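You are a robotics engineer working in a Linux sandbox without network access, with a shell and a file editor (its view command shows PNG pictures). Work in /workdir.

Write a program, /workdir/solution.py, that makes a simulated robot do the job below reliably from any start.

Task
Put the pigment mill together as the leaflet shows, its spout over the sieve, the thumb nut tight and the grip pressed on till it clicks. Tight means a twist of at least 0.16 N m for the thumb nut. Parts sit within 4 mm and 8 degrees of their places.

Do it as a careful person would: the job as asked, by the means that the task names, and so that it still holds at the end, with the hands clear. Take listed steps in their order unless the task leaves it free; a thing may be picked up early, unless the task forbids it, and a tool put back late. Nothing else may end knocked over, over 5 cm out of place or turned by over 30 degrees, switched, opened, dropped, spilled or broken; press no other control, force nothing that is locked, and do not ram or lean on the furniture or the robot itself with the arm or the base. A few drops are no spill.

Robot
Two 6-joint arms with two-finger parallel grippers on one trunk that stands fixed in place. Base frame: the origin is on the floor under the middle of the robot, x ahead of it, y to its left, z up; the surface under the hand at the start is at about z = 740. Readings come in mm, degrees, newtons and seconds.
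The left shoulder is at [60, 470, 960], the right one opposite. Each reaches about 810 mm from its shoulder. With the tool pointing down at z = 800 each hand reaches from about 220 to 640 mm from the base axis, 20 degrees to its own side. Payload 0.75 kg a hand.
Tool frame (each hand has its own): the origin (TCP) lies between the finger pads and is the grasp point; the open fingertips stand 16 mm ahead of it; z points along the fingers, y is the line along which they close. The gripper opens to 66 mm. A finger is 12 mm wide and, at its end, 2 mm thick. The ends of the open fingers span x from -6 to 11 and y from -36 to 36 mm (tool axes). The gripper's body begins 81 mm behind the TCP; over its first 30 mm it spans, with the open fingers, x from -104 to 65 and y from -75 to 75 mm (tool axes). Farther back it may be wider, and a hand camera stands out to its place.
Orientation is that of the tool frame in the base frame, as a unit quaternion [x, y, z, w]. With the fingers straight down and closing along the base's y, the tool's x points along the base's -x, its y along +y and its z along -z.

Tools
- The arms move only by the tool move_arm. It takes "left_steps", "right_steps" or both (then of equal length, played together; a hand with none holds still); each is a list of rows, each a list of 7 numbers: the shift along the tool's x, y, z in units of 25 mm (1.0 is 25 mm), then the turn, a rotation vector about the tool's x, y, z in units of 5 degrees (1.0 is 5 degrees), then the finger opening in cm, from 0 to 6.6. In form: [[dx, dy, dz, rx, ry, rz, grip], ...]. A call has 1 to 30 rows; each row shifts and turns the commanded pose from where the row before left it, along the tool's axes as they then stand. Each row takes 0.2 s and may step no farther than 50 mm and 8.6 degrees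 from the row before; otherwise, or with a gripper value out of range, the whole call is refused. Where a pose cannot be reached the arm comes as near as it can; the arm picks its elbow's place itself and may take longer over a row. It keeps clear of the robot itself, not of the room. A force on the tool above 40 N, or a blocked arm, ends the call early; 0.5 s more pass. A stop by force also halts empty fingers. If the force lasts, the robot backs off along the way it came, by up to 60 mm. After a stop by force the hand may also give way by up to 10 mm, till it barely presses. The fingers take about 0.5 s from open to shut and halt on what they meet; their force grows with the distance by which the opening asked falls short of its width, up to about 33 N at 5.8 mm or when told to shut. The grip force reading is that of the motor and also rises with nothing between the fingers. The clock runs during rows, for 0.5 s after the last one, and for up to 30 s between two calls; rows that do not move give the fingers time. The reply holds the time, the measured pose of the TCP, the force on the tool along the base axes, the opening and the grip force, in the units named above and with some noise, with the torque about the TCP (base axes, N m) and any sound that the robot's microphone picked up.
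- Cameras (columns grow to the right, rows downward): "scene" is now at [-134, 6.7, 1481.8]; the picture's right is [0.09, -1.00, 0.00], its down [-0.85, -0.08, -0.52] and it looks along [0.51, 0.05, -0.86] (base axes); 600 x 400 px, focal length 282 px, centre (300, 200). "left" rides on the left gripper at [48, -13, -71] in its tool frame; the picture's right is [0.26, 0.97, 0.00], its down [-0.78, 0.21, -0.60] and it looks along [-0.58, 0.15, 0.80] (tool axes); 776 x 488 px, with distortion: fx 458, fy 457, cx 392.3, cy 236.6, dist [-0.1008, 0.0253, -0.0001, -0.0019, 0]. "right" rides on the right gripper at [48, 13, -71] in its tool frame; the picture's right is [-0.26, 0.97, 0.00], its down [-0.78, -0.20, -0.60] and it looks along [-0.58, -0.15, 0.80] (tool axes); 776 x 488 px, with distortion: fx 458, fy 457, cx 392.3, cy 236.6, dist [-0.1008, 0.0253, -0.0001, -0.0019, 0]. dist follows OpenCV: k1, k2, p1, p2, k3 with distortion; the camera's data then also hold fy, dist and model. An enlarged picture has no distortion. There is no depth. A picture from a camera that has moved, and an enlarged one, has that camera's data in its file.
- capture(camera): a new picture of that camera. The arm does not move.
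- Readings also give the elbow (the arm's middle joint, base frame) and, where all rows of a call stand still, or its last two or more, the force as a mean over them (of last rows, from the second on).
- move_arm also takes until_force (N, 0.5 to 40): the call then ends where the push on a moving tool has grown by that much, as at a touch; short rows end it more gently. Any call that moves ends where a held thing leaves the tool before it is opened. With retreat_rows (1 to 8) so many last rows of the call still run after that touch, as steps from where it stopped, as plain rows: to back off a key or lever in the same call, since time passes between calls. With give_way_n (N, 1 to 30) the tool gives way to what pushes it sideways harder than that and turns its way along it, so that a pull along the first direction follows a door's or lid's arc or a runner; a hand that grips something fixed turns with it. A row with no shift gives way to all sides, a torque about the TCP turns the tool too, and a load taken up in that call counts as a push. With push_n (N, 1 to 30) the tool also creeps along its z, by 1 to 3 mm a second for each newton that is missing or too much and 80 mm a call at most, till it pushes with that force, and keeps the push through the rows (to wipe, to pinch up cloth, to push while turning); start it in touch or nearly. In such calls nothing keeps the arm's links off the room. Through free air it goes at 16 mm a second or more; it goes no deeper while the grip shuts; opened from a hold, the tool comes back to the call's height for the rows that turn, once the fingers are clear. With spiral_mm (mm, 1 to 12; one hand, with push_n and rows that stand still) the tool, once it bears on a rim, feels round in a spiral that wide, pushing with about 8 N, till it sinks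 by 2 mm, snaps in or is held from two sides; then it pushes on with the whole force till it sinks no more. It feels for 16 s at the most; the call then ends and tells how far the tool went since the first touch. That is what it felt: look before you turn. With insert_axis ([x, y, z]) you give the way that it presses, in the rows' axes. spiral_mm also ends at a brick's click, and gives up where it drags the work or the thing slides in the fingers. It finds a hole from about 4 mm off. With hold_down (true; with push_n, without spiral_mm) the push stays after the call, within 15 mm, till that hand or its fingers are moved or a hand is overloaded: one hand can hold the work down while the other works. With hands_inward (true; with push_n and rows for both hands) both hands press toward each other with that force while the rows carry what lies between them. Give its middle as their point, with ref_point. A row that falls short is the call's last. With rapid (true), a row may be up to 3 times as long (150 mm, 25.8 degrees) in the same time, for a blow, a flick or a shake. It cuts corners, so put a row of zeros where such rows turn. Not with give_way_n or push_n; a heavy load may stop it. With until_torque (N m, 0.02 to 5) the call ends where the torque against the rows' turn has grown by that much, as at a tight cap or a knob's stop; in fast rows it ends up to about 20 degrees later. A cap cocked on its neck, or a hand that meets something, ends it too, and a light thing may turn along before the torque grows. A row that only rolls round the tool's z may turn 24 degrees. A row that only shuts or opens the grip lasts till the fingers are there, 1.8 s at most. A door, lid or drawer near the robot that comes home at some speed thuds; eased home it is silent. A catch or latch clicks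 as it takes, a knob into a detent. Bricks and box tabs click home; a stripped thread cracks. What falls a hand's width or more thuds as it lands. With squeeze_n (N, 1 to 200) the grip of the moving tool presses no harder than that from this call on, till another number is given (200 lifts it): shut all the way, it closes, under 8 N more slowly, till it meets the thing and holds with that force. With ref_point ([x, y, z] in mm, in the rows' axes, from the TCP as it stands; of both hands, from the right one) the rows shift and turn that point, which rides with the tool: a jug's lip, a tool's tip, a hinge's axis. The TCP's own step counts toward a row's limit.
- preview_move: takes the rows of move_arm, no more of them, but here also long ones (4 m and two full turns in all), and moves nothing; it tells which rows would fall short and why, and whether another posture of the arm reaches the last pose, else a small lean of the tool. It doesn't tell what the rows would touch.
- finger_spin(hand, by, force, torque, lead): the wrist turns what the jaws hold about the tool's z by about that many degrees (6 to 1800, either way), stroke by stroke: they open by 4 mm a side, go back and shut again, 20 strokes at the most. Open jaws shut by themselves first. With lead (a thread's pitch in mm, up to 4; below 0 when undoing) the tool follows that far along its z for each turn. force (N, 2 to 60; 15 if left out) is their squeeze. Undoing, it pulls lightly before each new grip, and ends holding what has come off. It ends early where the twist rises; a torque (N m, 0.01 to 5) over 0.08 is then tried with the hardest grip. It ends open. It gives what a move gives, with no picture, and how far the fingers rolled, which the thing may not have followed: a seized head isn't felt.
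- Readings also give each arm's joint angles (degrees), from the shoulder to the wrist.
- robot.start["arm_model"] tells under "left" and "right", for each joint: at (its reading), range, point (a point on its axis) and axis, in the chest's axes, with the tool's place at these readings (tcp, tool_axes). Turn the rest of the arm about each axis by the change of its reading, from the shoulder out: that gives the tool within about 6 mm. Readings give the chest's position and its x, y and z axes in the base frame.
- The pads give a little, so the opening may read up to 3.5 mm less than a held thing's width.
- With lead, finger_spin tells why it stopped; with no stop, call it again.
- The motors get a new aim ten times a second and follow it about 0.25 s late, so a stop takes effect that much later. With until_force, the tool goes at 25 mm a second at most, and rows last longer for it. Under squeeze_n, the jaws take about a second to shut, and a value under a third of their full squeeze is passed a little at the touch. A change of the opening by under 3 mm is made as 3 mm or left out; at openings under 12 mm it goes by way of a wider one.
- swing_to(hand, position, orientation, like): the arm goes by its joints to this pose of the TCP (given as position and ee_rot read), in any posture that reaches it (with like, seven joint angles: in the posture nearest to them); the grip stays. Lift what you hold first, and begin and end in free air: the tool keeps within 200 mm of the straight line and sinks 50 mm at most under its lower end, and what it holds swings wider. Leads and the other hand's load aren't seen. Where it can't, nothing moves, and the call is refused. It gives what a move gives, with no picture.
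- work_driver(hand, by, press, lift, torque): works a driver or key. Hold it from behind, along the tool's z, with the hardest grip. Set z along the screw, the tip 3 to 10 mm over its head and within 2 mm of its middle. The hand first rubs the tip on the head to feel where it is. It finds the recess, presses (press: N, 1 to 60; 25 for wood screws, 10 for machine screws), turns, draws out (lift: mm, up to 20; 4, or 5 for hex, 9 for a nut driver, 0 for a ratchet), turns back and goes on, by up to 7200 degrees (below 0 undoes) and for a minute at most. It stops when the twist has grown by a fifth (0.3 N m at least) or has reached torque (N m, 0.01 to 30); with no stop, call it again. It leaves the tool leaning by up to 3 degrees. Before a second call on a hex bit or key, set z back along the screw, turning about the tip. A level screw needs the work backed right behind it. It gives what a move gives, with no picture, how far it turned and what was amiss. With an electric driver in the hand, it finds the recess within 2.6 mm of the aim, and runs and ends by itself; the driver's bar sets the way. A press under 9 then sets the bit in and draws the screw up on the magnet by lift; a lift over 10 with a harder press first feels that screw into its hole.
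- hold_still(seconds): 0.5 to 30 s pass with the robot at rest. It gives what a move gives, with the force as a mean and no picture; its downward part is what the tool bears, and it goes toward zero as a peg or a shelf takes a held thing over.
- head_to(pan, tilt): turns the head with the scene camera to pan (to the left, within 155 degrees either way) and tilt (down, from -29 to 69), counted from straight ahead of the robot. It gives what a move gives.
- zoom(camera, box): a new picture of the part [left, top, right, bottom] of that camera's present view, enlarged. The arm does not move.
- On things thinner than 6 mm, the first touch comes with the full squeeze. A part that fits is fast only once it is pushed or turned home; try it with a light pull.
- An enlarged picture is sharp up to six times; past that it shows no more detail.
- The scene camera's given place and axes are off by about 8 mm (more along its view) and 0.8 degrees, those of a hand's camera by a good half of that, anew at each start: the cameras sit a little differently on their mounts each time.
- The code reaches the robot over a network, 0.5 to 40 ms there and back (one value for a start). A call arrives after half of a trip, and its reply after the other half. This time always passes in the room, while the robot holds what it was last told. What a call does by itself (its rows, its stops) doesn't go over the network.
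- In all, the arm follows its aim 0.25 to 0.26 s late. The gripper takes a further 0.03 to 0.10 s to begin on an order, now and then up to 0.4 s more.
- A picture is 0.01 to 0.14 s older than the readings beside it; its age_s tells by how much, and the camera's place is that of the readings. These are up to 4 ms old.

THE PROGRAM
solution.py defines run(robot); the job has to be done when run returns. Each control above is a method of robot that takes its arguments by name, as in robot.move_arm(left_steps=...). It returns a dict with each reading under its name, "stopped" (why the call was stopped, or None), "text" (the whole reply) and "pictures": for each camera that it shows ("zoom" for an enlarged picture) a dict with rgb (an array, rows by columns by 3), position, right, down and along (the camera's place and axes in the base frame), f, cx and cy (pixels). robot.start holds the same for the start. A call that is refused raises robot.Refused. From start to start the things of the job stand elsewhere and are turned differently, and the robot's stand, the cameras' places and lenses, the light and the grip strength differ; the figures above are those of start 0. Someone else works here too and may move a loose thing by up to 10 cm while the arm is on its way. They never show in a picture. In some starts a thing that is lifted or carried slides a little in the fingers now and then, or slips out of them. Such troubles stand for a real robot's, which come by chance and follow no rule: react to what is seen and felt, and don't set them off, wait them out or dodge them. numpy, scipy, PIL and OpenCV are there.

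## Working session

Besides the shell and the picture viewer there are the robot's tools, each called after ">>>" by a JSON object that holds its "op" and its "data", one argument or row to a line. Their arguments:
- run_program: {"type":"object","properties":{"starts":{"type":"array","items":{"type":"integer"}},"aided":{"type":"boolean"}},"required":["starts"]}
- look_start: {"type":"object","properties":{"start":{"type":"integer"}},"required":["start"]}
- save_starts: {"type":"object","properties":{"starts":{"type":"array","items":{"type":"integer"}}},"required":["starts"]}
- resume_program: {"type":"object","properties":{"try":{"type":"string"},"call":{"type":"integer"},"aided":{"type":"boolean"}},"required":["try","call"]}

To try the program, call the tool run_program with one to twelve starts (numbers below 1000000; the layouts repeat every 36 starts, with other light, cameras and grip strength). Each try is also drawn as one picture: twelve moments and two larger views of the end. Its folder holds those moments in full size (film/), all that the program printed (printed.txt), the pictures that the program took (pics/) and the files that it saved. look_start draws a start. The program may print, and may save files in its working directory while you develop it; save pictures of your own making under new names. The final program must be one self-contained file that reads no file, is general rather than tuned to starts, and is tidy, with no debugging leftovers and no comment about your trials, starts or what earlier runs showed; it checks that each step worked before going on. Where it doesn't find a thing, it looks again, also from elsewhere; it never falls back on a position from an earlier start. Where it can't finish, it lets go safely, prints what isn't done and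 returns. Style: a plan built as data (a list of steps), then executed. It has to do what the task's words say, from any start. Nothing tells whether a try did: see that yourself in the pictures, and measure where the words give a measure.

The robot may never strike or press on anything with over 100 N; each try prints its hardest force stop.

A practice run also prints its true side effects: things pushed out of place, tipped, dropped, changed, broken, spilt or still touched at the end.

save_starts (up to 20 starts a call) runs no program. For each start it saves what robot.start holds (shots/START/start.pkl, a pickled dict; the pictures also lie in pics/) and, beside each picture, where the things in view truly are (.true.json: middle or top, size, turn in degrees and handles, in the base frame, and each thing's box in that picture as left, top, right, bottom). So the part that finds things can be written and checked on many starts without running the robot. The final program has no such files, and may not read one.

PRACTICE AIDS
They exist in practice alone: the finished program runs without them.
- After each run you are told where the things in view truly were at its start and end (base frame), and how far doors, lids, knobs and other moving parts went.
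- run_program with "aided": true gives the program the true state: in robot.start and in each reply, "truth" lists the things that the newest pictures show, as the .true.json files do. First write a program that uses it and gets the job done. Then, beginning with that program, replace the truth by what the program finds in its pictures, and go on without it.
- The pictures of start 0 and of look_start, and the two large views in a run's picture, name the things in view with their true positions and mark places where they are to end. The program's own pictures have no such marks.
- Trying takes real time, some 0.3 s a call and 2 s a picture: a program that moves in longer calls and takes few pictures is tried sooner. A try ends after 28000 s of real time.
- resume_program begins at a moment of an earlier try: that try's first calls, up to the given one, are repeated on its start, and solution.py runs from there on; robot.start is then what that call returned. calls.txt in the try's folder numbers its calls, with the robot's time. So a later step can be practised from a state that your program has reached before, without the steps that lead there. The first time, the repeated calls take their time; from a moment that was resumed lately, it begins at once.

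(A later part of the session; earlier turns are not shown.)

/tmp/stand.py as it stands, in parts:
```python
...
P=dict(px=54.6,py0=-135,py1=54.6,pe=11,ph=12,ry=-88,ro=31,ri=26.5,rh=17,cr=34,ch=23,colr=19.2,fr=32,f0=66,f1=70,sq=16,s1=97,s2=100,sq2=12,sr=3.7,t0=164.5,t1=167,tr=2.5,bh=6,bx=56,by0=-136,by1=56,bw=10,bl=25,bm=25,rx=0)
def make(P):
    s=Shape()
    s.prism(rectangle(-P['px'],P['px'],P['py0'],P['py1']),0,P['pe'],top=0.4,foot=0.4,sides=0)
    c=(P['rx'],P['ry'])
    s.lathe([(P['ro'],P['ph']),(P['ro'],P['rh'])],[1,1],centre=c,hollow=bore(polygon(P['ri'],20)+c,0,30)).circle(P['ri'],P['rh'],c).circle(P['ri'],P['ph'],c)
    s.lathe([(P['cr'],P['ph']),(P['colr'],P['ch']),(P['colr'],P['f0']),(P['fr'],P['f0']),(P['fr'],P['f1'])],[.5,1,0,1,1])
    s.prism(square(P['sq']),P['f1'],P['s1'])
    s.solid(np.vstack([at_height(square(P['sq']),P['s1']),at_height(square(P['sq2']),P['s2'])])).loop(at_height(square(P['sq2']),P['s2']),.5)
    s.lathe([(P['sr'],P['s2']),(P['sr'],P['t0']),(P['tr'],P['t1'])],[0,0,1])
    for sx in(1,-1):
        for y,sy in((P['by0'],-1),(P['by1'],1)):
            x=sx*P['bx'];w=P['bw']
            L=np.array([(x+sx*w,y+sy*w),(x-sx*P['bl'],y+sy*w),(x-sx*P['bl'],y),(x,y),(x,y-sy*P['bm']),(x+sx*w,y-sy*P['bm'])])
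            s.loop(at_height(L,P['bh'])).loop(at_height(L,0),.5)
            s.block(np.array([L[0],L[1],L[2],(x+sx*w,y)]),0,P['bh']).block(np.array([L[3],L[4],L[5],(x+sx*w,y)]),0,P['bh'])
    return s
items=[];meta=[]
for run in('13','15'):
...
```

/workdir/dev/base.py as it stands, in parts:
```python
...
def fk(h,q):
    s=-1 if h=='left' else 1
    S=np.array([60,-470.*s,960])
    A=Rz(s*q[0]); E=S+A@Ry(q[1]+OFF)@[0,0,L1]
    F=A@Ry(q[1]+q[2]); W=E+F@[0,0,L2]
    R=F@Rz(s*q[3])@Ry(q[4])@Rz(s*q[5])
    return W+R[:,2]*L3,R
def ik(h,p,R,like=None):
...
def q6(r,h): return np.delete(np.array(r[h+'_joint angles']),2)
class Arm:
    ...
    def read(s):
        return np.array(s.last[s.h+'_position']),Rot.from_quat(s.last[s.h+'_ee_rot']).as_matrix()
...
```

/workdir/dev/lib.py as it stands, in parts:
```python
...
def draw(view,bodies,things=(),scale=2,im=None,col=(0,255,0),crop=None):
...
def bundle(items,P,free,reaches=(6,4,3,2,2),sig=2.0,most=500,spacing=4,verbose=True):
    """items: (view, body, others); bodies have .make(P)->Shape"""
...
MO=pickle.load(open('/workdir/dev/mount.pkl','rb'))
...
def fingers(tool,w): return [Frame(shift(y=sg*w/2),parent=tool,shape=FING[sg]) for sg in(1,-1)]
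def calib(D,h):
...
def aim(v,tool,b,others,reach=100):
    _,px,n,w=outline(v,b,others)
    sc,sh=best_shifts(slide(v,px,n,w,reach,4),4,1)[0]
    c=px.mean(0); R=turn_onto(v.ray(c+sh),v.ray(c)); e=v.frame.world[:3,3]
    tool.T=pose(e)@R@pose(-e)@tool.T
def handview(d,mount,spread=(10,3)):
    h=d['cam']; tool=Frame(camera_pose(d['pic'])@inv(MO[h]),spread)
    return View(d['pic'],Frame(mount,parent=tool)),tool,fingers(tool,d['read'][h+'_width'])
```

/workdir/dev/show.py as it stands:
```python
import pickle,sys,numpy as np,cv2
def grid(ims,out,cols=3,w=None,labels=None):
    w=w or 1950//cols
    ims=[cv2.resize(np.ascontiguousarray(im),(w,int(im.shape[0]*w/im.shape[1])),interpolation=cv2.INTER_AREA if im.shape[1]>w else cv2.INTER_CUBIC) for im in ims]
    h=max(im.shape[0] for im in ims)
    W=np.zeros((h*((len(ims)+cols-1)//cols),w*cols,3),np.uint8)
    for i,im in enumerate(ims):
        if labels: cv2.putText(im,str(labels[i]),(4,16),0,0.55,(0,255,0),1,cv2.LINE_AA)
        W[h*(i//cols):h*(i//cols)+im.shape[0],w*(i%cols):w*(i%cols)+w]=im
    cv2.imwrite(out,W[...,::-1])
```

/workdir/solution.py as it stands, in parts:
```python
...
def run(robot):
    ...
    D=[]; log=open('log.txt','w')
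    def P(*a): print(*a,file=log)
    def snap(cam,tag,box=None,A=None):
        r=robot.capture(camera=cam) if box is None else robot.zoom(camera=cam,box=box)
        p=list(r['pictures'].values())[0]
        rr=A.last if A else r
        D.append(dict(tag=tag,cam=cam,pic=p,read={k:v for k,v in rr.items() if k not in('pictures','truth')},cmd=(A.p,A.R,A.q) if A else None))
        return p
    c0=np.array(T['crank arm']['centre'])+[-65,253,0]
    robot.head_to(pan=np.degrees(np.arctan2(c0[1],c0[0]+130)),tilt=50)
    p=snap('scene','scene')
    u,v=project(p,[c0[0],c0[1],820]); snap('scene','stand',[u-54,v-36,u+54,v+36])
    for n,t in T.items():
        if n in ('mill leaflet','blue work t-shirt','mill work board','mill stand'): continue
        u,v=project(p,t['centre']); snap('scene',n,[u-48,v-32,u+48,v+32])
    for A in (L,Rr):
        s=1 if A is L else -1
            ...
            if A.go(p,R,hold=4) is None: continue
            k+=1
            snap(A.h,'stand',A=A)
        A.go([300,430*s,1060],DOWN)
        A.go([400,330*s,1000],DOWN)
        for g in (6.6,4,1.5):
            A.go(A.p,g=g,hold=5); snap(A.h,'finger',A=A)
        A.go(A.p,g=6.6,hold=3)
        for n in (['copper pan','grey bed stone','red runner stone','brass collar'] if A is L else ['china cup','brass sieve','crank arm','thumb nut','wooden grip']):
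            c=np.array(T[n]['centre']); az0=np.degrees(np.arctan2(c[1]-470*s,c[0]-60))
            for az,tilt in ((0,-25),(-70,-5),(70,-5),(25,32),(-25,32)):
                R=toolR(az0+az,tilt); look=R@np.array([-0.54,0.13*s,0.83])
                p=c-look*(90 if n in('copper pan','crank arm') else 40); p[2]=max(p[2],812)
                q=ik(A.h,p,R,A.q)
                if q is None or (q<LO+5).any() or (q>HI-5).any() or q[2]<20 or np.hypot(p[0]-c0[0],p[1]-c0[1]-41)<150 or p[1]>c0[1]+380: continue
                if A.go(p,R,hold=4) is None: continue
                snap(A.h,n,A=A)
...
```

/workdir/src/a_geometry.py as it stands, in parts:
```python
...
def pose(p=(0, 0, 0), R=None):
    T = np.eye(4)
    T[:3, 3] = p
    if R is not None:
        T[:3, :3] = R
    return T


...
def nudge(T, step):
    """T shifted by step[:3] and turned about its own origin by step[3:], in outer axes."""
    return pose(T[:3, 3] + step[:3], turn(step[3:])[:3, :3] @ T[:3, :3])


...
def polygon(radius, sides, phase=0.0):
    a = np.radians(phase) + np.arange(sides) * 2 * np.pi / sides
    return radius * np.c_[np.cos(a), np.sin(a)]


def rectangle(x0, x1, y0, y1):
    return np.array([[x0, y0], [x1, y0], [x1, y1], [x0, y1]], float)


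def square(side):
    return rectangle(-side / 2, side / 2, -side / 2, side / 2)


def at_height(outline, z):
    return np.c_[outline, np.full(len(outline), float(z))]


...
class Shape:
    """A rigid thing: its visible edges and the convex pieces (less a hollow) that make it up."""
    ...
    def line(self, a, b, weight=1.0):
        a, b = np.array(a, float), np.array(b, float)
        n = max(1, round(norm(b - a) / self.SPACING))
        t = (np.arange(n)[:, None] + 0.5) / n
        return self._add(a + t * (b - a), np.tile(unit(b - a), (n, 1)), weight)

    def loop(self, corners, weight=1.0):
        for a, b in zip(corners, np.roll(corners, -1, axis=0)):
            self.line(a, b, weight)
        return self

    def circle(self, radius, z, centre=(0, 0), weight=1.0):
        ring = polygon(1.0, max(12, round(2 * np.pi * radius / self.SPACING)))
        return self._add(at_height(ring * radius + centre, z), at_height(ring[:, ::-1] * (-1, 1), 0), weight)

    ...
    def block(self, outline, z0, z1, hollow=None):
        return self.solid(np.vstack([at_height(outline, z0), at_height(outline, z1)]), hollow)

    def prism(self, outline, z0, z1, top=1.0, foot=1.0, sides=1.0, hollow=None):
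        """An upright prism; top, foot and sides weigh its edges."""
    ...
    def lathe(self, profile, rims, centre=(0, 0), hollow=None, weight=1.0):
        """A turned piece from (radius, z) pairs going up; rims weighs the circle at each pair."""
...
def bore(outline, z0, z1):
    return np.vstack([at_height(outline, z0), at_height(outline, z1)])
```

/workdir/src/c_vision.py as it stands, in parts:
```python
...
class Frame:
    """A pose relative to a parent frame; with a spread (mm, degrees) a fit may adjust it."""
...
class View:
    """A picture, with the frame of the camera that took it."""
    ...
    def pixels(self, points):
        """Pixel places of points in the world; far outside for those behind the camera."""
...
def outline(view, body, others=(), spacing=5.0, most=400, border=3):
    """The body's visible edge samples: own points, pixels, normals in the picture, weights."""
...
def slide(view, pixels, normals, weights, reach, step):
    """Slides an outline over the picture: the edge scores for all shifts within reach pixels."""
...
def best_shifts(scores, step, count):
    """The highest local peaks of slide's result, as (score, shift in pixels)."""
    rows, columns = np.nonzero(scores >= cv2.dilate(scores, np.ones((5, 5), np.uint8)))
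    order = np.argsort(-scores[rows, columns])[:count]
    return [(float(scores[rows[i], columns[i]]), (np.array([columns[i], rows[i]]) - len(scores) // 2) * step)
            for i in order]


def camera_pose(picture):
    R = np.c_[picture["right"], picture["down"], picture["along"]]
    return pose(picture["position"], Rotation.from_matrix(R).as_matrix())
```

```bash
cd /workdir; cat runs/005_start15/log.txt | grep -v '^right\|^chest\|^head'
```

```text
go 208.4 lag [ -9.09  -8.82  15.2   14.27 -15.54 -40.25] dp [-18.4 -47.4   1.7] F [-2.9, 7.0, 0.4] [0.02, 0.08, 0.13] None
hold 209.4 lag [ -9.09  -9.22  16.    14.27 -15.74 -39.95] dp [-17.1 -49.4   1.7] F [-4.2, 7.6, 0.1] [-0.11, 0.05, 0.07] None
hold 210.4 lag [ -9.09  -9.32  16.    14.27 -15.74 -39.95] dp [-17.1 -49.5   1.8] F [-3.1, 7.6, -0.7] [-0.08, 0.03, 0.08] None
hold 212.9 lag [ -9.09  -9.32  16.1   14.27 -15.84 -39.95] dp [-17.  -49.9   1.9] F [-3.7, 6.1, -1.0] [-0.08, 0.02, 0.05] None
hold 218.5 lag [ -9.09  -9.42  16.2   14.27 -15.84 -39.95] dp [-16.8 -50.2   1.8] F [-2.6, 4.3, -0.3] [-0.06, 0.06, 0.07] None
hold 229.0 lag [ -9.09  -9.42  16.4   14.27 -15.84 -39.85] dp [-16.6 -50.7   1.7] F [-1.3, 2.9, 0.1] [-0.06, 0.03, 0.03] None
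z-2 229.8 lag [ -9.09  -9.34  16.55  14.22 -16.16 -39.69] dp [-16.6 -50.8   3.8] F [-2.0, 1.7, -0.1] [0.02, 0.04, 0.12] None
z-2 230.5 lag [ -9.09  -9.17  16.7   14.17 -16.19 -39.62] dp [-16.2 -51.6   6.1] F [-1.4, 2.4, 3.2] [0.08, 0.08, 0.1] None
z-2 231.2 lag [ -9.09  -9.09  16.85  14.22 -16.11 -39.56] dp [-15.6 -52.3   6.4] F [-0.9, -0.9, 2.1] [0.03, 0.08, 0.12] None
z-2 232.0 lag [ -8.99  -9.21  16.99  14.17 -16.23 -39.49] dp [-15.2 -52.7   6.6] F [-1.4, 1.1, 2.2] [0.02, 0.07, 0.1] None
z2 232.7 lag [ -8.99  -9.39  16.75  14.22 -16.01 -39.56] dp [-15.2 -52.3   4.4] F [-1.9, 2.2, 0.9] [-0.1, 0.0, 0.07] None
z2 233.4 lag [ -8.99  -9.57  16.6   14.27 -15.89 -39.62] dp [-15.2 -51.6   2.2] F [-1.5, 1.0, 0.2] [-0.05, 0.01, 0.06] None
z2 234.2 lag [ -8.99  -9.74  16.45  14.32 -15.86 -39.59] dp [-15.3 -50.6   0. ] F [-1.9, 0.3, -0.1] [-0.1, -0.05, 0.01] None
z2 234.9 lag [ -8.99  -9.92  16.4   14.27 -15.74 -39.45] dp [-15.7 -49.5  -2.2] F [-2.0, 4.9, -1.1] [-0.09, -0.12, 0.05] None
z2 235.6 lag [ -8.99  -9.99  16.25  14.22 -15.72 -39.32] dp [-16.  -48.9  -4.2] F [-1.9, 4.0, -1.8] [-0.06, -0.06, 0.03] None
z2 236.4 lag [ -8.99 -10.16  16.1   14.27 -15.49 -39.38] dp [-16.1 -48.7  -6.1] F [-1.4, 1.2, -1.8] [-0.06, -0.07, 0.04] None
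z2 237.1 lag [ -8.99 -10.33  16.04  14.22 -15.47 -39.34] dp [-16.3 -48.   -7.9] F [-1.6, 1.7, -2.6] [-0.04, -0.06, -0.01] None
z2 237.8 lag [ -8.89 -10.5   16.08  14.27 -15.54 -39.2 ] dp [-16.1 -48.   -8.7] F [-1.3, 1.2, -3.2] [-0.08, -0.04, 0.02] None
every row is in reach
left hand would fall short: row 1 (row 1: joint 2 at its end (1 is at the shoulder); short by 246.0 mm and 0.0 degrees; no clear posture reaches the last pose from here)
low 239.0 lag [ -8.99  -7.39  16.44  15.3  -18.33 -42.27] dp [-14.1 -52.8   7.7] F [-0.2, -1.6, 1.9] [0.08, 0.02, -0.04] None
touch 242.8 lag [ -8.59  -3.29  15.6   13.2  -21.17 -40.26] dp [-10.2 -52.2  31.8] F [-0.4, -0.5, 1.8] [0.06, -0.06, 0.05] stopped in row 16 (left hand): the force on the tool changed by as much as was asked; the commanded pose now lies on the row's line, as far along as the tool got
t: 242.8
left_position: [353.8, 7.8, 771.8]
left_ee_rot: [0.17, 0.961, -0.039, 0.215]
left_force: [-0.4, -0.5, 1.8]
left_ft_torque: [0.06, -0.06, 0.05]
left_width: 0.0
left_grasp_force: 22.8
left_joint angles: [63.7, 42.9, 0.0, 85.5, -29.6, 36.4, 65.3]
left_elbow: [170.1, 248.1, 1139.0]
left joints allow a turn about the tool's z of: [240.0, -110.0]
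stopped in row 16 (left hand): the force on the tool changed by as much as was asked; the commanded pose now lies on the row's line, as far along as the tool got
hold 244.3 lag [ -8.59  -3.29  15.6   13.   -21.17 -40.26] dp [-10.2 -52.2  31.8] F [0.9, 0.4, -0.3] [-0.02, -0.07, 0.03] None
[353.8   7.8 771.8]
up40 245.0 lag [ -8.49  -5.48  16.08  14.08 -20.42 -40.85] dp [-12.2 -48.3  19.5] F [0.3, -0.2, -4.4] [-0.06, -0.06, 0.0] None
[351.8  11.7 799.5]
hold 246.5 lag [ -8.49  -5.38  16.18  13.98 -20.52 -40.85] dp [-12.3 -48.2  19.9] F [0.8, -0.3, -4.3] [-0.07, -0.03, 0.01] None
```

```bash
cd /workdir; cat >> dev/lib.py <<'E'
def stand_shape():
    P=dict(px=54.5,py0=-134.7,py1=54.6,pe=10.4,ph=11.8,ry=-88.3,ro=31.1,ri=26.05,rh=17.2,cr=34,ch=23,colr=19.25,fr=32,f0=65.8,f1=69.8,sq=16,s1=97,s2=100,sq2=12,sr=3.68,t0=164.5,t1=167,tr=2.7,bh=6,bx=56.25,by0=-136.6,by1=56.3,bw=10.1,bl=25.1,bm=25.1,rx=0)
    src=open('/tmp/stand.py').read(); ns=dict(globals()); exec(src[src.index('def make'):src.index('items=[]')],ns)
    return ns['make'](P)
import base
from scipy.optimize import least_squares
def armfit(X,h):
    """X: (q, true tool pose)"""
    def model(p,q): return pose(*base.fk(h,q+p[:6]))@nudge(np.eye(4),p[6:12])
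    def res(p): return np.r_[np.ravel([gap(model(p,q),T)/[.4,.4,.4,.1,.1,.1] for q,T in X]),p/np.r_[[3]*6,[1.5]*3,[.2]*3]]
    o=least_squares(res,np.zeros(12),loss='soft_l1',f_scale=2); r=o.fun[:-12].reshape(-1,6)*[.4,.4,.4,.1,.1,.1]
    return (lambda q:model(o.x,q)),o.x,r
E
cp /tmp/stand.py dev/stand_bundle.py; sed -i 's#/tmp/stand.py#/workdir/dev/stand_bundle.py#' dev/lib.py
cat > /tmp/t.py <<'E'
exec(open('/workdir/dev/lib.py').read())
S=stand_shape(); OUT={}; LAG=[]
def jac(h,q):
    T=pose(*base.fk(h,q)); return np.stack([gap(T,pose(*base.fk(h,q+1e-3*d)))/1e-3 for d in np.eye(6)],1)
for run,x in(('004_start13',474),('005_start15',474),('005_start18',524)):
    dd=pickle.load(open(f'runs/{run}/data.pkl','rb'));D=dd['D']
    b=Frame(pose((x,40,752)),shape=S)
    for h in MO:
        M=calib(D,h); X=[]
        for d in D:
            if d['cam']!=h: continue
            T=camera_pose(d['pic'])@inv(MO[h]); q=base.q6(d['read'],h); qq=base.ik(h,T[:3,3],T[:3,:3],q); d['q']=q if qq is None else qq
            lag=base.ik(h,d['cmd'][0],d['cmd'][1],q)-q
            if np.abs(lag).max()<2 and run[2]=='5':
                J=jac(h,q); tau=J[:3].T@d['read'][h+'_force']/1000/np.radians(1)+J[3:].T@d['read'][h+'_ft_torque']; LAG.append((lag,tau))
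            elif run[2]=='5': print('off',run,h,d['tag'],q.round(0),lag.round(0),d['read']['stopped'])if np.abs(lag).max()>2 and not d.get('x') and (run,h) not in OUT else None; OUT[run,h]=1
            if d['tag']=='stand':
                v,tool,fs=handview(d,M); aim(v,tool,b,fs); sc=fit([(v,b)],fs,reaches=(12,8,6,4,2,2)); X.append((d['q'],tool.T))
        f,p,r=armfit(X,h); print(run,h,p,'rms',r.std(0),'max',np.abs(r).max(0))
        for d in D:
            if d['cam']==h: d['tool']=f(d['q']); d['mount']=M
    pickle.dump(dd,open(f'dev/{run}.pkl','wb'))
L=np.array(LAG)
for j in range(6):
    A=np.c_[L[:,1,j],np.ones(len(L))]; c=np.linalg.lstsq(A,L[:,0,j])[0]; print(j,c,(A@c-L[:,0,j]).std().round(3),L[:,0,j].std().round(2),np.percentile(L[:,0,j],[5,95]))
E
python3 /tmp/t.py
```

```text
004_start13 left [ 1.08  0.52 -0.45 -2.52 -0.28  3.34  1.43 -1.23 -1.12 -0.27  0.01 -0.01] rms [0.25 0.23 0.63 0.12 0.12 0.08] max [0.52 0.6  1.24 0.3  0.22 0.15]
004_start13 right [ 0.24 -0.29  0.35 -0.43 -0.49  0.23  2.38  0.45 -0.92 -0.21 -0.03  0.  ] rms [0.4  0.31 0.43 0.08 0.12 0.08] max [0.85 0.69 1.   0.13 0.21 0.18]
off 005_start15 left stand [ 53.   9. 128. -32.   7.  36.] [  1.  -1.   2. -26.  -2.  27.] None
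005_start15 left [-0.2   1.2  -1.08 -1.65  2.75  1.51 -0.64  0.39 -4.06  0.27 -0.04 -0.01] rms [0.7  1.28 1.2  0.15 0.2  0.3 ] max [1.83 3.09 2.02 0.36 0.65 0.82]
off 005_start15 right stand [60. 37. 65. -8. 70. 40.] [-0. -2.  2.  0. -1. -1.] None
005_start15 right [-1.67  0.11  0.14  3.34  1.76  1.14  0.86 -1.62 -1.48 -0.19 -0.07  0.  ] rms [0.54 0.84 0.41 0.09 0.1  0.05] max [1.44 1.94 0.87 0.19 0.19 0.13]
off 005_start18 left stand [ 49.  13. 123. -25.   6.  27.] [-14.   7.  -6. -84. -24.  62.] None
005_start18 left [ 0.5  -0.46  0.4  -0.55 -1.06 -0.12  2.97 -0.97 -0.79  0.09 -0.02  0.  ] rms [0.38 0.46 0.52 0.04 0.07 0.05] max [0.87 0.7  0.87 0.08 0.16 0.11]
off 005_start18 right china cup [   6.    8.  146.   92.   20. -125.] [-1. -1.  0. -3. -1.  2.] None
005_start18 right [-2.13 -0.82  0.89  5.74 -0.03 -3.31  2.6  -1.61 -0.29 -0.18 -0.3  -0.01] rms [0.34 0.56 0.44 0.08 0.05 0.04] max [0.77 1.65 0.82 0.19 0.12 0.1 ]
0 [-0.15 -0.  ] 0.3 0.3 [-0.46  0.56]
1 [ 0.09 -0.16] 0.622 0.62 [-1.09  0.65]
2 [-0.16  0.11] 0.579 0.67 [-1.    1.17]
3 [ 0.61 -0.09] 0.623 0.63 [-1.08  0.98]
4 [ 0.02 -0.24] 0.395 0.4 [-0.8   0.48]
5 [-5.56  0.02] 0.604 0.7 [-0.99  0.98]
```

```bash
cd /workdir; cat > dev/parts_bundle.py <<'E'
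exec(open('/workdir/dev/lib.py').read())
def cup(P):
    s=Shape().lathe([(P['r0'],0),(P['r'],P['c']),(P['r'],P['h'])],[0,.5,1],hollow=bore(polygon(P['ri'],20),P['f'],50))
    return s.circle(P['ri'],P['h']).circle(P['ri'],P['f'],weight=.3)
def sieve(P):
    s=Shape().lathe([(P['rs'],0),(P['rs'],P['z1']),(P['r'],P['z1']),(P['r'],P['h'])],[1,0,1,1],hollow=bore(polygon(P['ri'],20),P['f'],50))
    return s.circle(P['ri'],P['h']).circle(P['ri'],P['f'])
def pan(P):
    n=16; O=polygon(P['r'],n,P['ph']); I=polygon(P['ri'],n,P['ph']); s=Shape()
    for ring,zs,w in((O,(0,P['h']),P['wo']),(I,(P['f'],P['h']),P['wi'])):
        pts=[p for p in ring if not(p[0]>0 and abs(p[1])<w)]
        def cut(a,b,y): return a+(b-a)*(y-a[1])/(b[1]-a[1])
        k=[i for i,p in enumerate(ring) if not(p[0]>0 and abs(p[1])<w)]
        pts=[cut(ring[k[0]-1],ring[k[0]],w)]+pts+[cut(ring[k[-1]],ring[(k[-1]+1)%n],-w)]
        for z in zs:
            for a,b in zip(pts,pts[1:]): s.line((*a,z),(*b,z))
            for a in(pts[0],pts[-1]):
                zz=z if z<10 else P['hs']
                s.line((*a,zz),(P['xe'],a[1],zz))
    for sy in(1,-1):
        s.block(rectangle(48,P['xe'],sy*P['wi'],sy*P['wo']),0,P['hs'])
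        s.line((P['xe'],sy*P['wo'],0),(P['xe'],sy*P['wo'],P['hs'])).line((P['xe'],sy*P['wi'],P['f']),(P['xe'],sy*P['wi'],P['hs']))
    s.line((P['xe'],-P['wo'],0),(P['xe'],P['wo'],0)).line((P['xe'],-P['wi'],P['f']),(P['xe'],P['wi'],P['f']))
    s.block(rectangle(48,P['xe'],-P['wi'],P['wi']),0,P['f'])
    s.block(O,0,P['h'],hollow=bore(I,P['f'],50))
    return s.loop(at_height(square(P['sq']),P['f']))
def grey(P):
    return Shape().lathe([(P['r'],0),(P['r'],P['h'])],[1,1]).loop(at_height(square(P['sq']),P['h']))
def red(P):
    return Shape().lathe([(P['r'],0),(P['r'],P['h'])],[1,1]).prism(square(P['b']),P['h'],P['hb']).loop(at_height(square(P['sq']),P['hb']))
def collar(P):
    return Shape().lathe([(P['r'],0),(P['r'],P['h'])],[1,1]).circle(P['ri'],P['h'])
def nut(P):
    return Shape().prism(polygon(P['r'],12,P['ph']),P['z0'],P['h'],sides=.5).circle(P['ri'],P['h'])
def grip(P):
    return Shape().lathe([(P['r0'],0),(P['r1'],P['z1']),(P['r2'],P['z2']),(P['r3'],P['z3']),(P['r4'],P['h'])],[1,0,0,.3,.6])
def crank(P):
    s=Shape().prism(square(P['fo']),P['f0'],P['f1'],hollow=bore(square(P['fi']),-9,30)).loop(at_height(square(P['fi']),P['f1'])).loop(at_height(square(P['fi']),P['f0']))
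    s.prism(rectangle(P['xe'],-P['fo']/2,-P['w'],P['w']),P['b0'],P['b1'])
    s.prism(rectangle(P['fo']/2,P['cx']-12,-P['w2'],P['w2']),P['b0'],P['b1'],sides=0,top=.5,foot=.5)
    s.lathe([(P['cr'],P['c0']),(P['cr'],P['c1']),(P['cr2'],P['c2'])],[1,.5,0],centre=(P['cx'],0))
    return s.lathe([(P['pr'],P['b1']),(P['pr'],P['p1']),(P['pr2'],P['p2'])],[0,0,1],centre=(P['px'],0))
M={'china cup':(cup,dict(r0=24,c=1,r=25,h=34,ri=22,f=3),(0,0,17)),
'brass sieve':(sieve,dict(rs=20,z1=6,r=26,h=20,ri=22.5,f=7),(0,0,10)),
'copper pan':(pan,dict(r=52,ri=49,ph=0,h=23,f=3,wo=15,wi=12.5,xe=78,hs=20,sq=17),(13,0,11.5)),
'grey bed stone':(grey,dict(r=28,h=32,sq=17),(0,0,16)),
'red runner stone':(red,dict(r=28,h=24,b=24,hb=34,sq=10),(0,0,17)),
'brass collar':(collar,dict(r=16,h=14,ri=4.4),(0,0,7)),
'thumb nut':(nut,dict(r=15.3,ph=0,z0=3,h=17,ri=4),(0,0,8.5)),
'wooden grip':(grip,dict(r0=10,r1=11,z1=24,r2=13.5,z2=32,r3=13,z3=45,r4=8,h=50),(0,0,25)),
'crank arm':(crank,dict(fo=38,fi=26,f0=0,f1=12,xe=-88,w=8,w2=7,b0=0,b1=10,cx=39,cr=16,c0=0,c1=16,cr2=10,c2=19,pr=3.5,p1=33,pr2=2,p2=36,px=-80),(-17,0,18))}
skip={('005_start15','china cup'),('005_start15','brass collar'),('005_start15','thumb nut'),('005_start15','wooden grip'),('005_start18','china cup'),('005_start18','red runner stone'),('005_start18','wooden grip')}
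runs={r:pickle.load(open(f'dev/{r}.pkl','rb')) for r in('004_start13','005_start15','005_start18')}
ims=[]
for name in (sys.argv[1:] or M):
    make,P,mid=M[name]; items=[]; bs=[]
    for run,dd in runs.items():
        if (run,name) in skip: continue
        t=dd['T'][name]
        if name=='wooden grip': T=pose(t['centre'])@rz(t['yaw']+float(os.environ.get('GY',-163)))@ry(t['tilt'])@pose(-np.array(mid)); sp=(3,3,2,5,5,8)
        else: T=pose(t['centre'])@rz(t['yaw'])@pose(-np.array(mid)); T[2,3]=t['foot_top_z'][0]; sp=(2,2,.3,.1,.1,2)
        b=Frame(T,sp,shape=make(P)); b.make=make; bs.append(b)
        for d in dd['D']:
            if d['tag']==name and d['cam']!='scene':
                tool=Frame(d['tool'],(1.0,.2)); v=View(d['pic'],Frame(d['mount'],parent=tool)); fs=fingers(tool,66)
                items.append((v,b,fs))
    if name=='wooden grip':
        best=[]
        for y in range(0,360,10):
            b=bs[0]; T0=b.expected; b.T=pose(dd0:=runs['004_start13']['T'][name]['centre'])@rz(y)@ry(84)@pose(-np.array(mid))
            best.append((sum(best_shifts(slide(v,*outline(v,b,fs)[1:],8,2),2,1)[0][0] for v,_,fs in items),y,b.T))
        s,y,T=max(best,key=lambda x:x[0]); b.T=T;b.expected=T; print(y)
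    bundle(items,P,[],reaches=(16,12,8),verbose=False)
    bundle(items,P,list(P),reaches=(10,8,6,4),verbose=False,sig=3)
    print(name,len(items),end=' '); sc=bundle(items,P,list(P),reaches=(4,3,2,2),sig=2)
    ims+=[draw(items[i][0],[items[i][1]],items[i][2],scale=3,crop=8) for i in ((1,-1) if len(sys.argv)<2 else (0,1,2,3,-2,-1))]
grid(ims,'m.png',5 if len(sys.argv)<2 else 3)
E
time python3 dev/parts_bundle.py
```

```text
china cup 4 score 0.88 0.87 r0=24.00(2.00) c=2.41(0.47) r=25.35(0.10) h=33.65(0.41) ri=22.08(0.09) f=3.48(0.49)
brass sieve 14 score 0.559 0.0 rs=20.77(0.31) z1=6.75(0.26) r=26.10(0.08) h=19.92(0.25) ri=22.60(0.07) f=9.24(0.26)
copper pan 8 score 0.556 0.48 r=52.85(0.14) ri=52.87(0.14) ph=2.88(0.18) h=19.70(0.07) f=0.16(0.07) wo=14.86(0.06) wi=12.15(0.06) xe=79.17(0.21) hs=15.26(0.11) sq=14.79(0.18)
grey bed stone 8 score 0.757 0.68 r=29.11(0.09) h=30.81(0.11) sq=17.05(0.10)
red runner stone 6 score 0.829 0.75 r=29.05(0.09) h=23.77(0.11) b=23.90(0.09) hb=33.58(0.13) sq=9.40(0.09)
brass collar 5 score 0.698 0.0 r=17.16(0.07) h=13.78(0.14) ri=4.23(0.06)
thumb nut 9 score 0.323 0.0 r=16.35(0.10) ph=-0.63(1.44) z0=4.12(0.96) h=16.24(0.89) ri=4.04(0.06)
70
wooden grip 4 score 0.794 0.78 r0=11.11(0.11) r1=11.09(0.10) z1=24.14(0.55) r2=13.55(0.13) z2=32.67(0.62) r3=13.50(0.13) z3=44.62(0.32) r4=7.81(0.19) h=50.66(0.34)
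crank arm 12 score 0.547 0.0 fo=37.92(0.12) fi=25.89(0.10) f0=0.25(0.43) f1=11.76(0.41) xe=-88.47(0.28) w=8.82(0.04) w2=8.75(0.13) b0=0.21(0.43) b1=11.43(0.41) cx=39.28(0.13) cr=15.97(0.05) c0=0.18(0.43) c1=13.75(0.41) cr2=9.32(1.71) c2=17.59(1.11) pr=3.90(0.05) p1=32.77(0.54) pr2=1.93(0.09) p2=35.94(0.40) px=-78.70(0.24)
real	0m12.128s
user	0m13.617s
sys	0m0.635s
```

View /workdir/m.png

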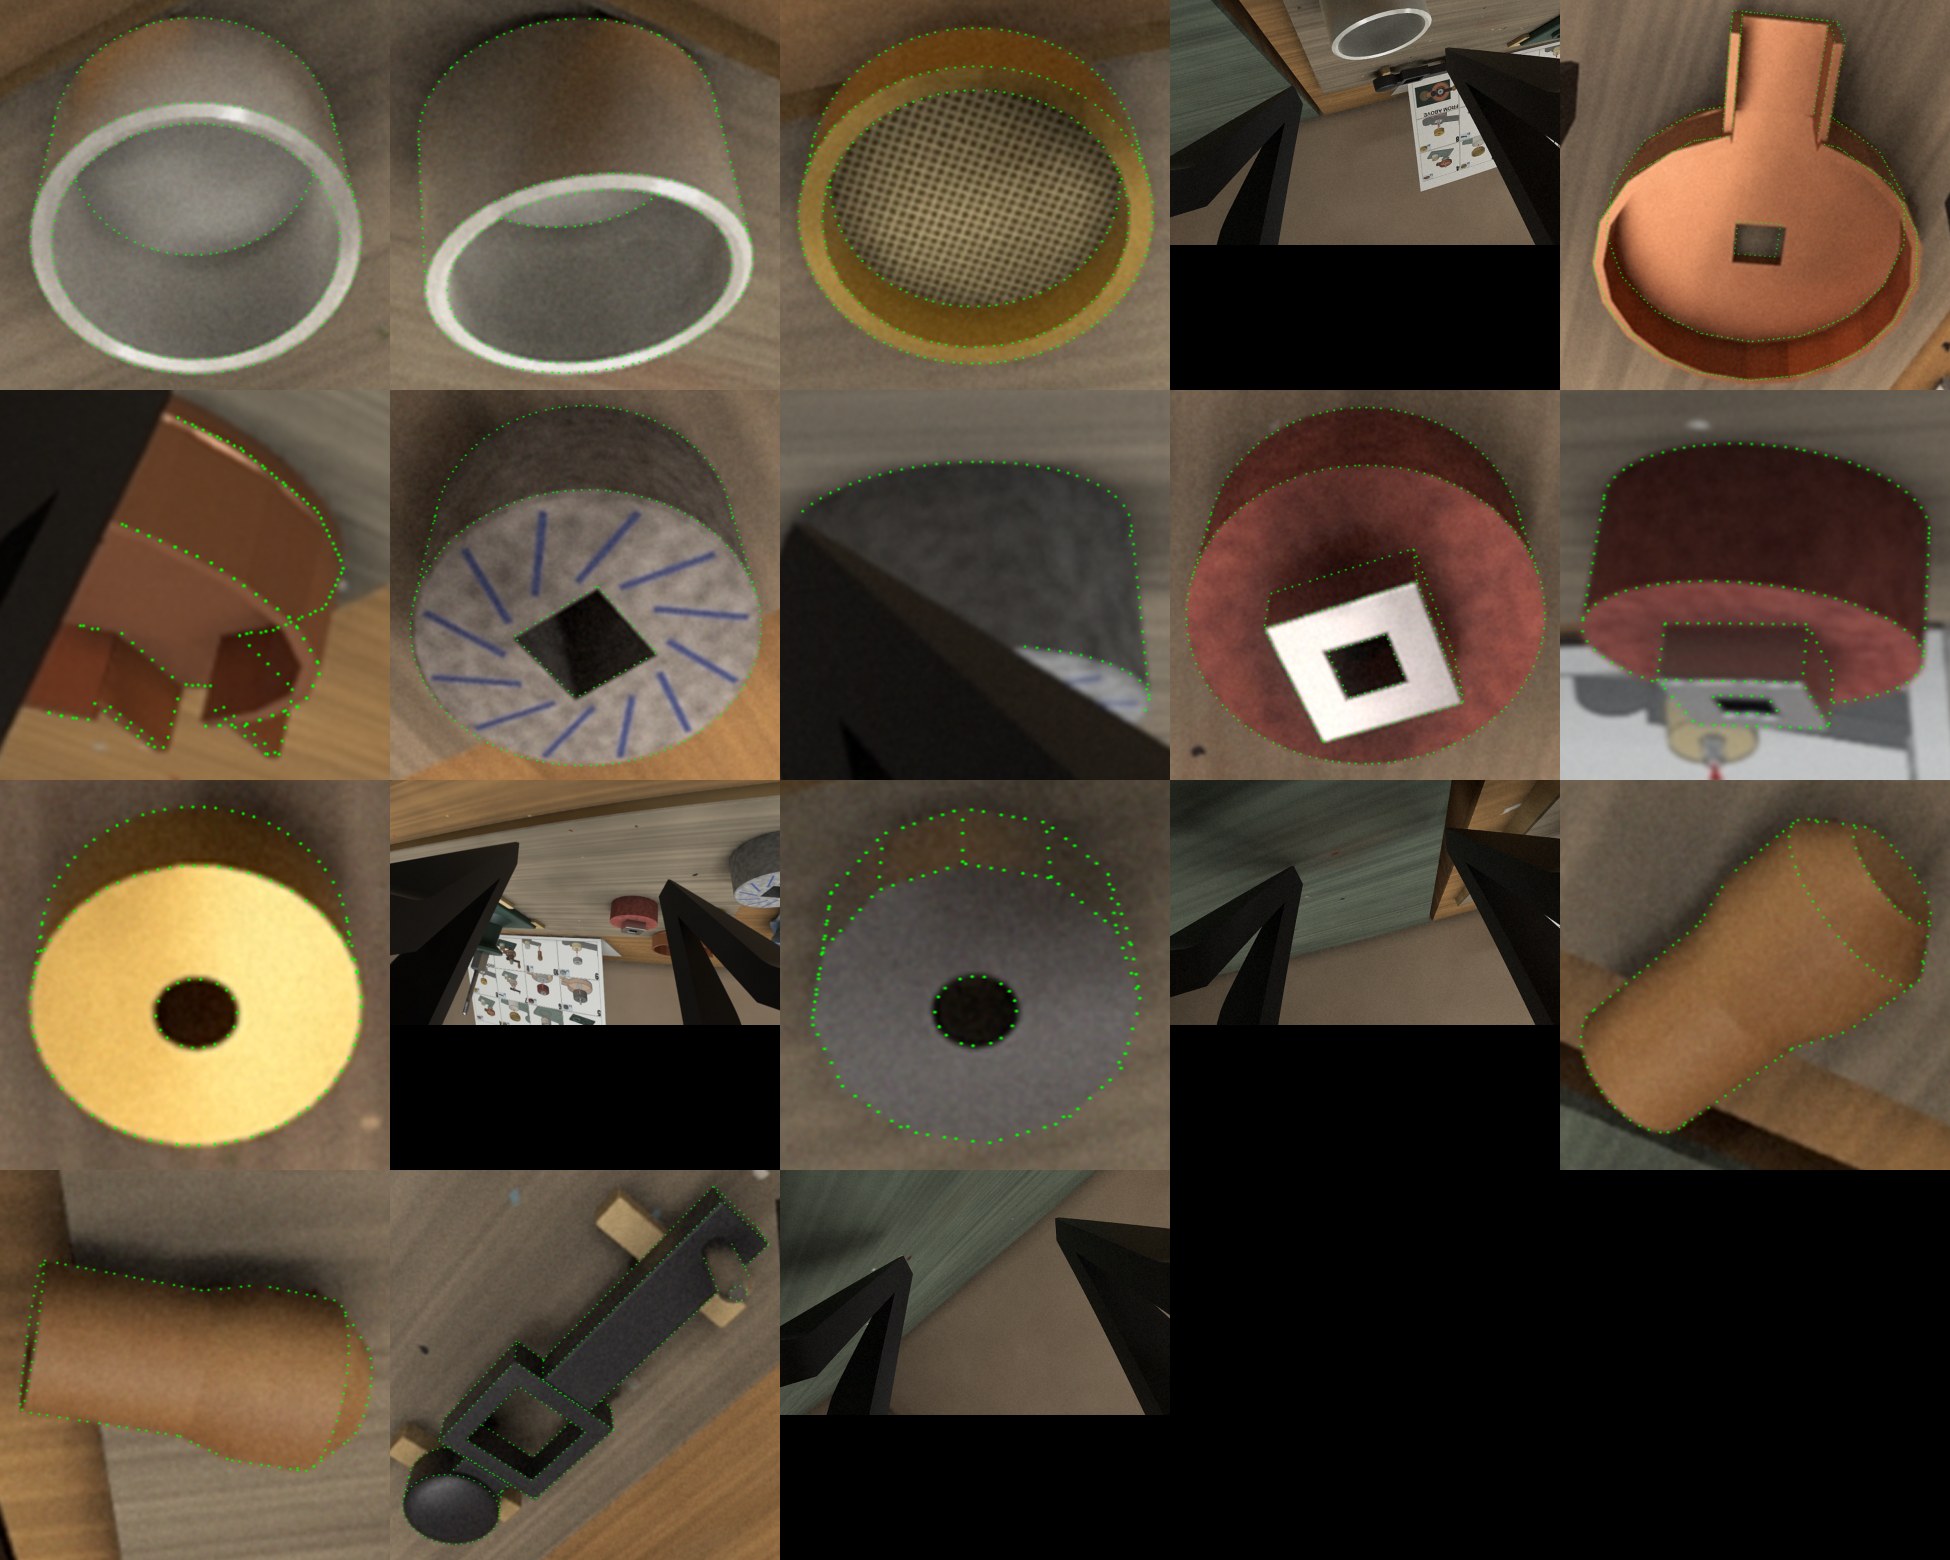

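```bash
cd /workdir; cat > /tmp/t.py <<'E'
exec(open('/workdir/dev/lib.py').read())
ims=[]
for r in('004_start13','005_start15'):
    dd=pickle.load(open(f'dev/{r}.pkl','rb'))
    for d in dd['D']:
        if d['tag']=='copper pan' and d['cam']!='scene':
            v=View(d['pic'],Frame(d['tool']@d['mount'])); c=v.pixels(np.array(dd['T']['copper pan']['centre']))
            ims.append(cv2.getRectSubPix(v.rgb,(340,280),tuple(c.tolist())))
grid(ims[:6],'m.png',3)
E
python3 /tmp/t.py
```

```text
(no output)
```

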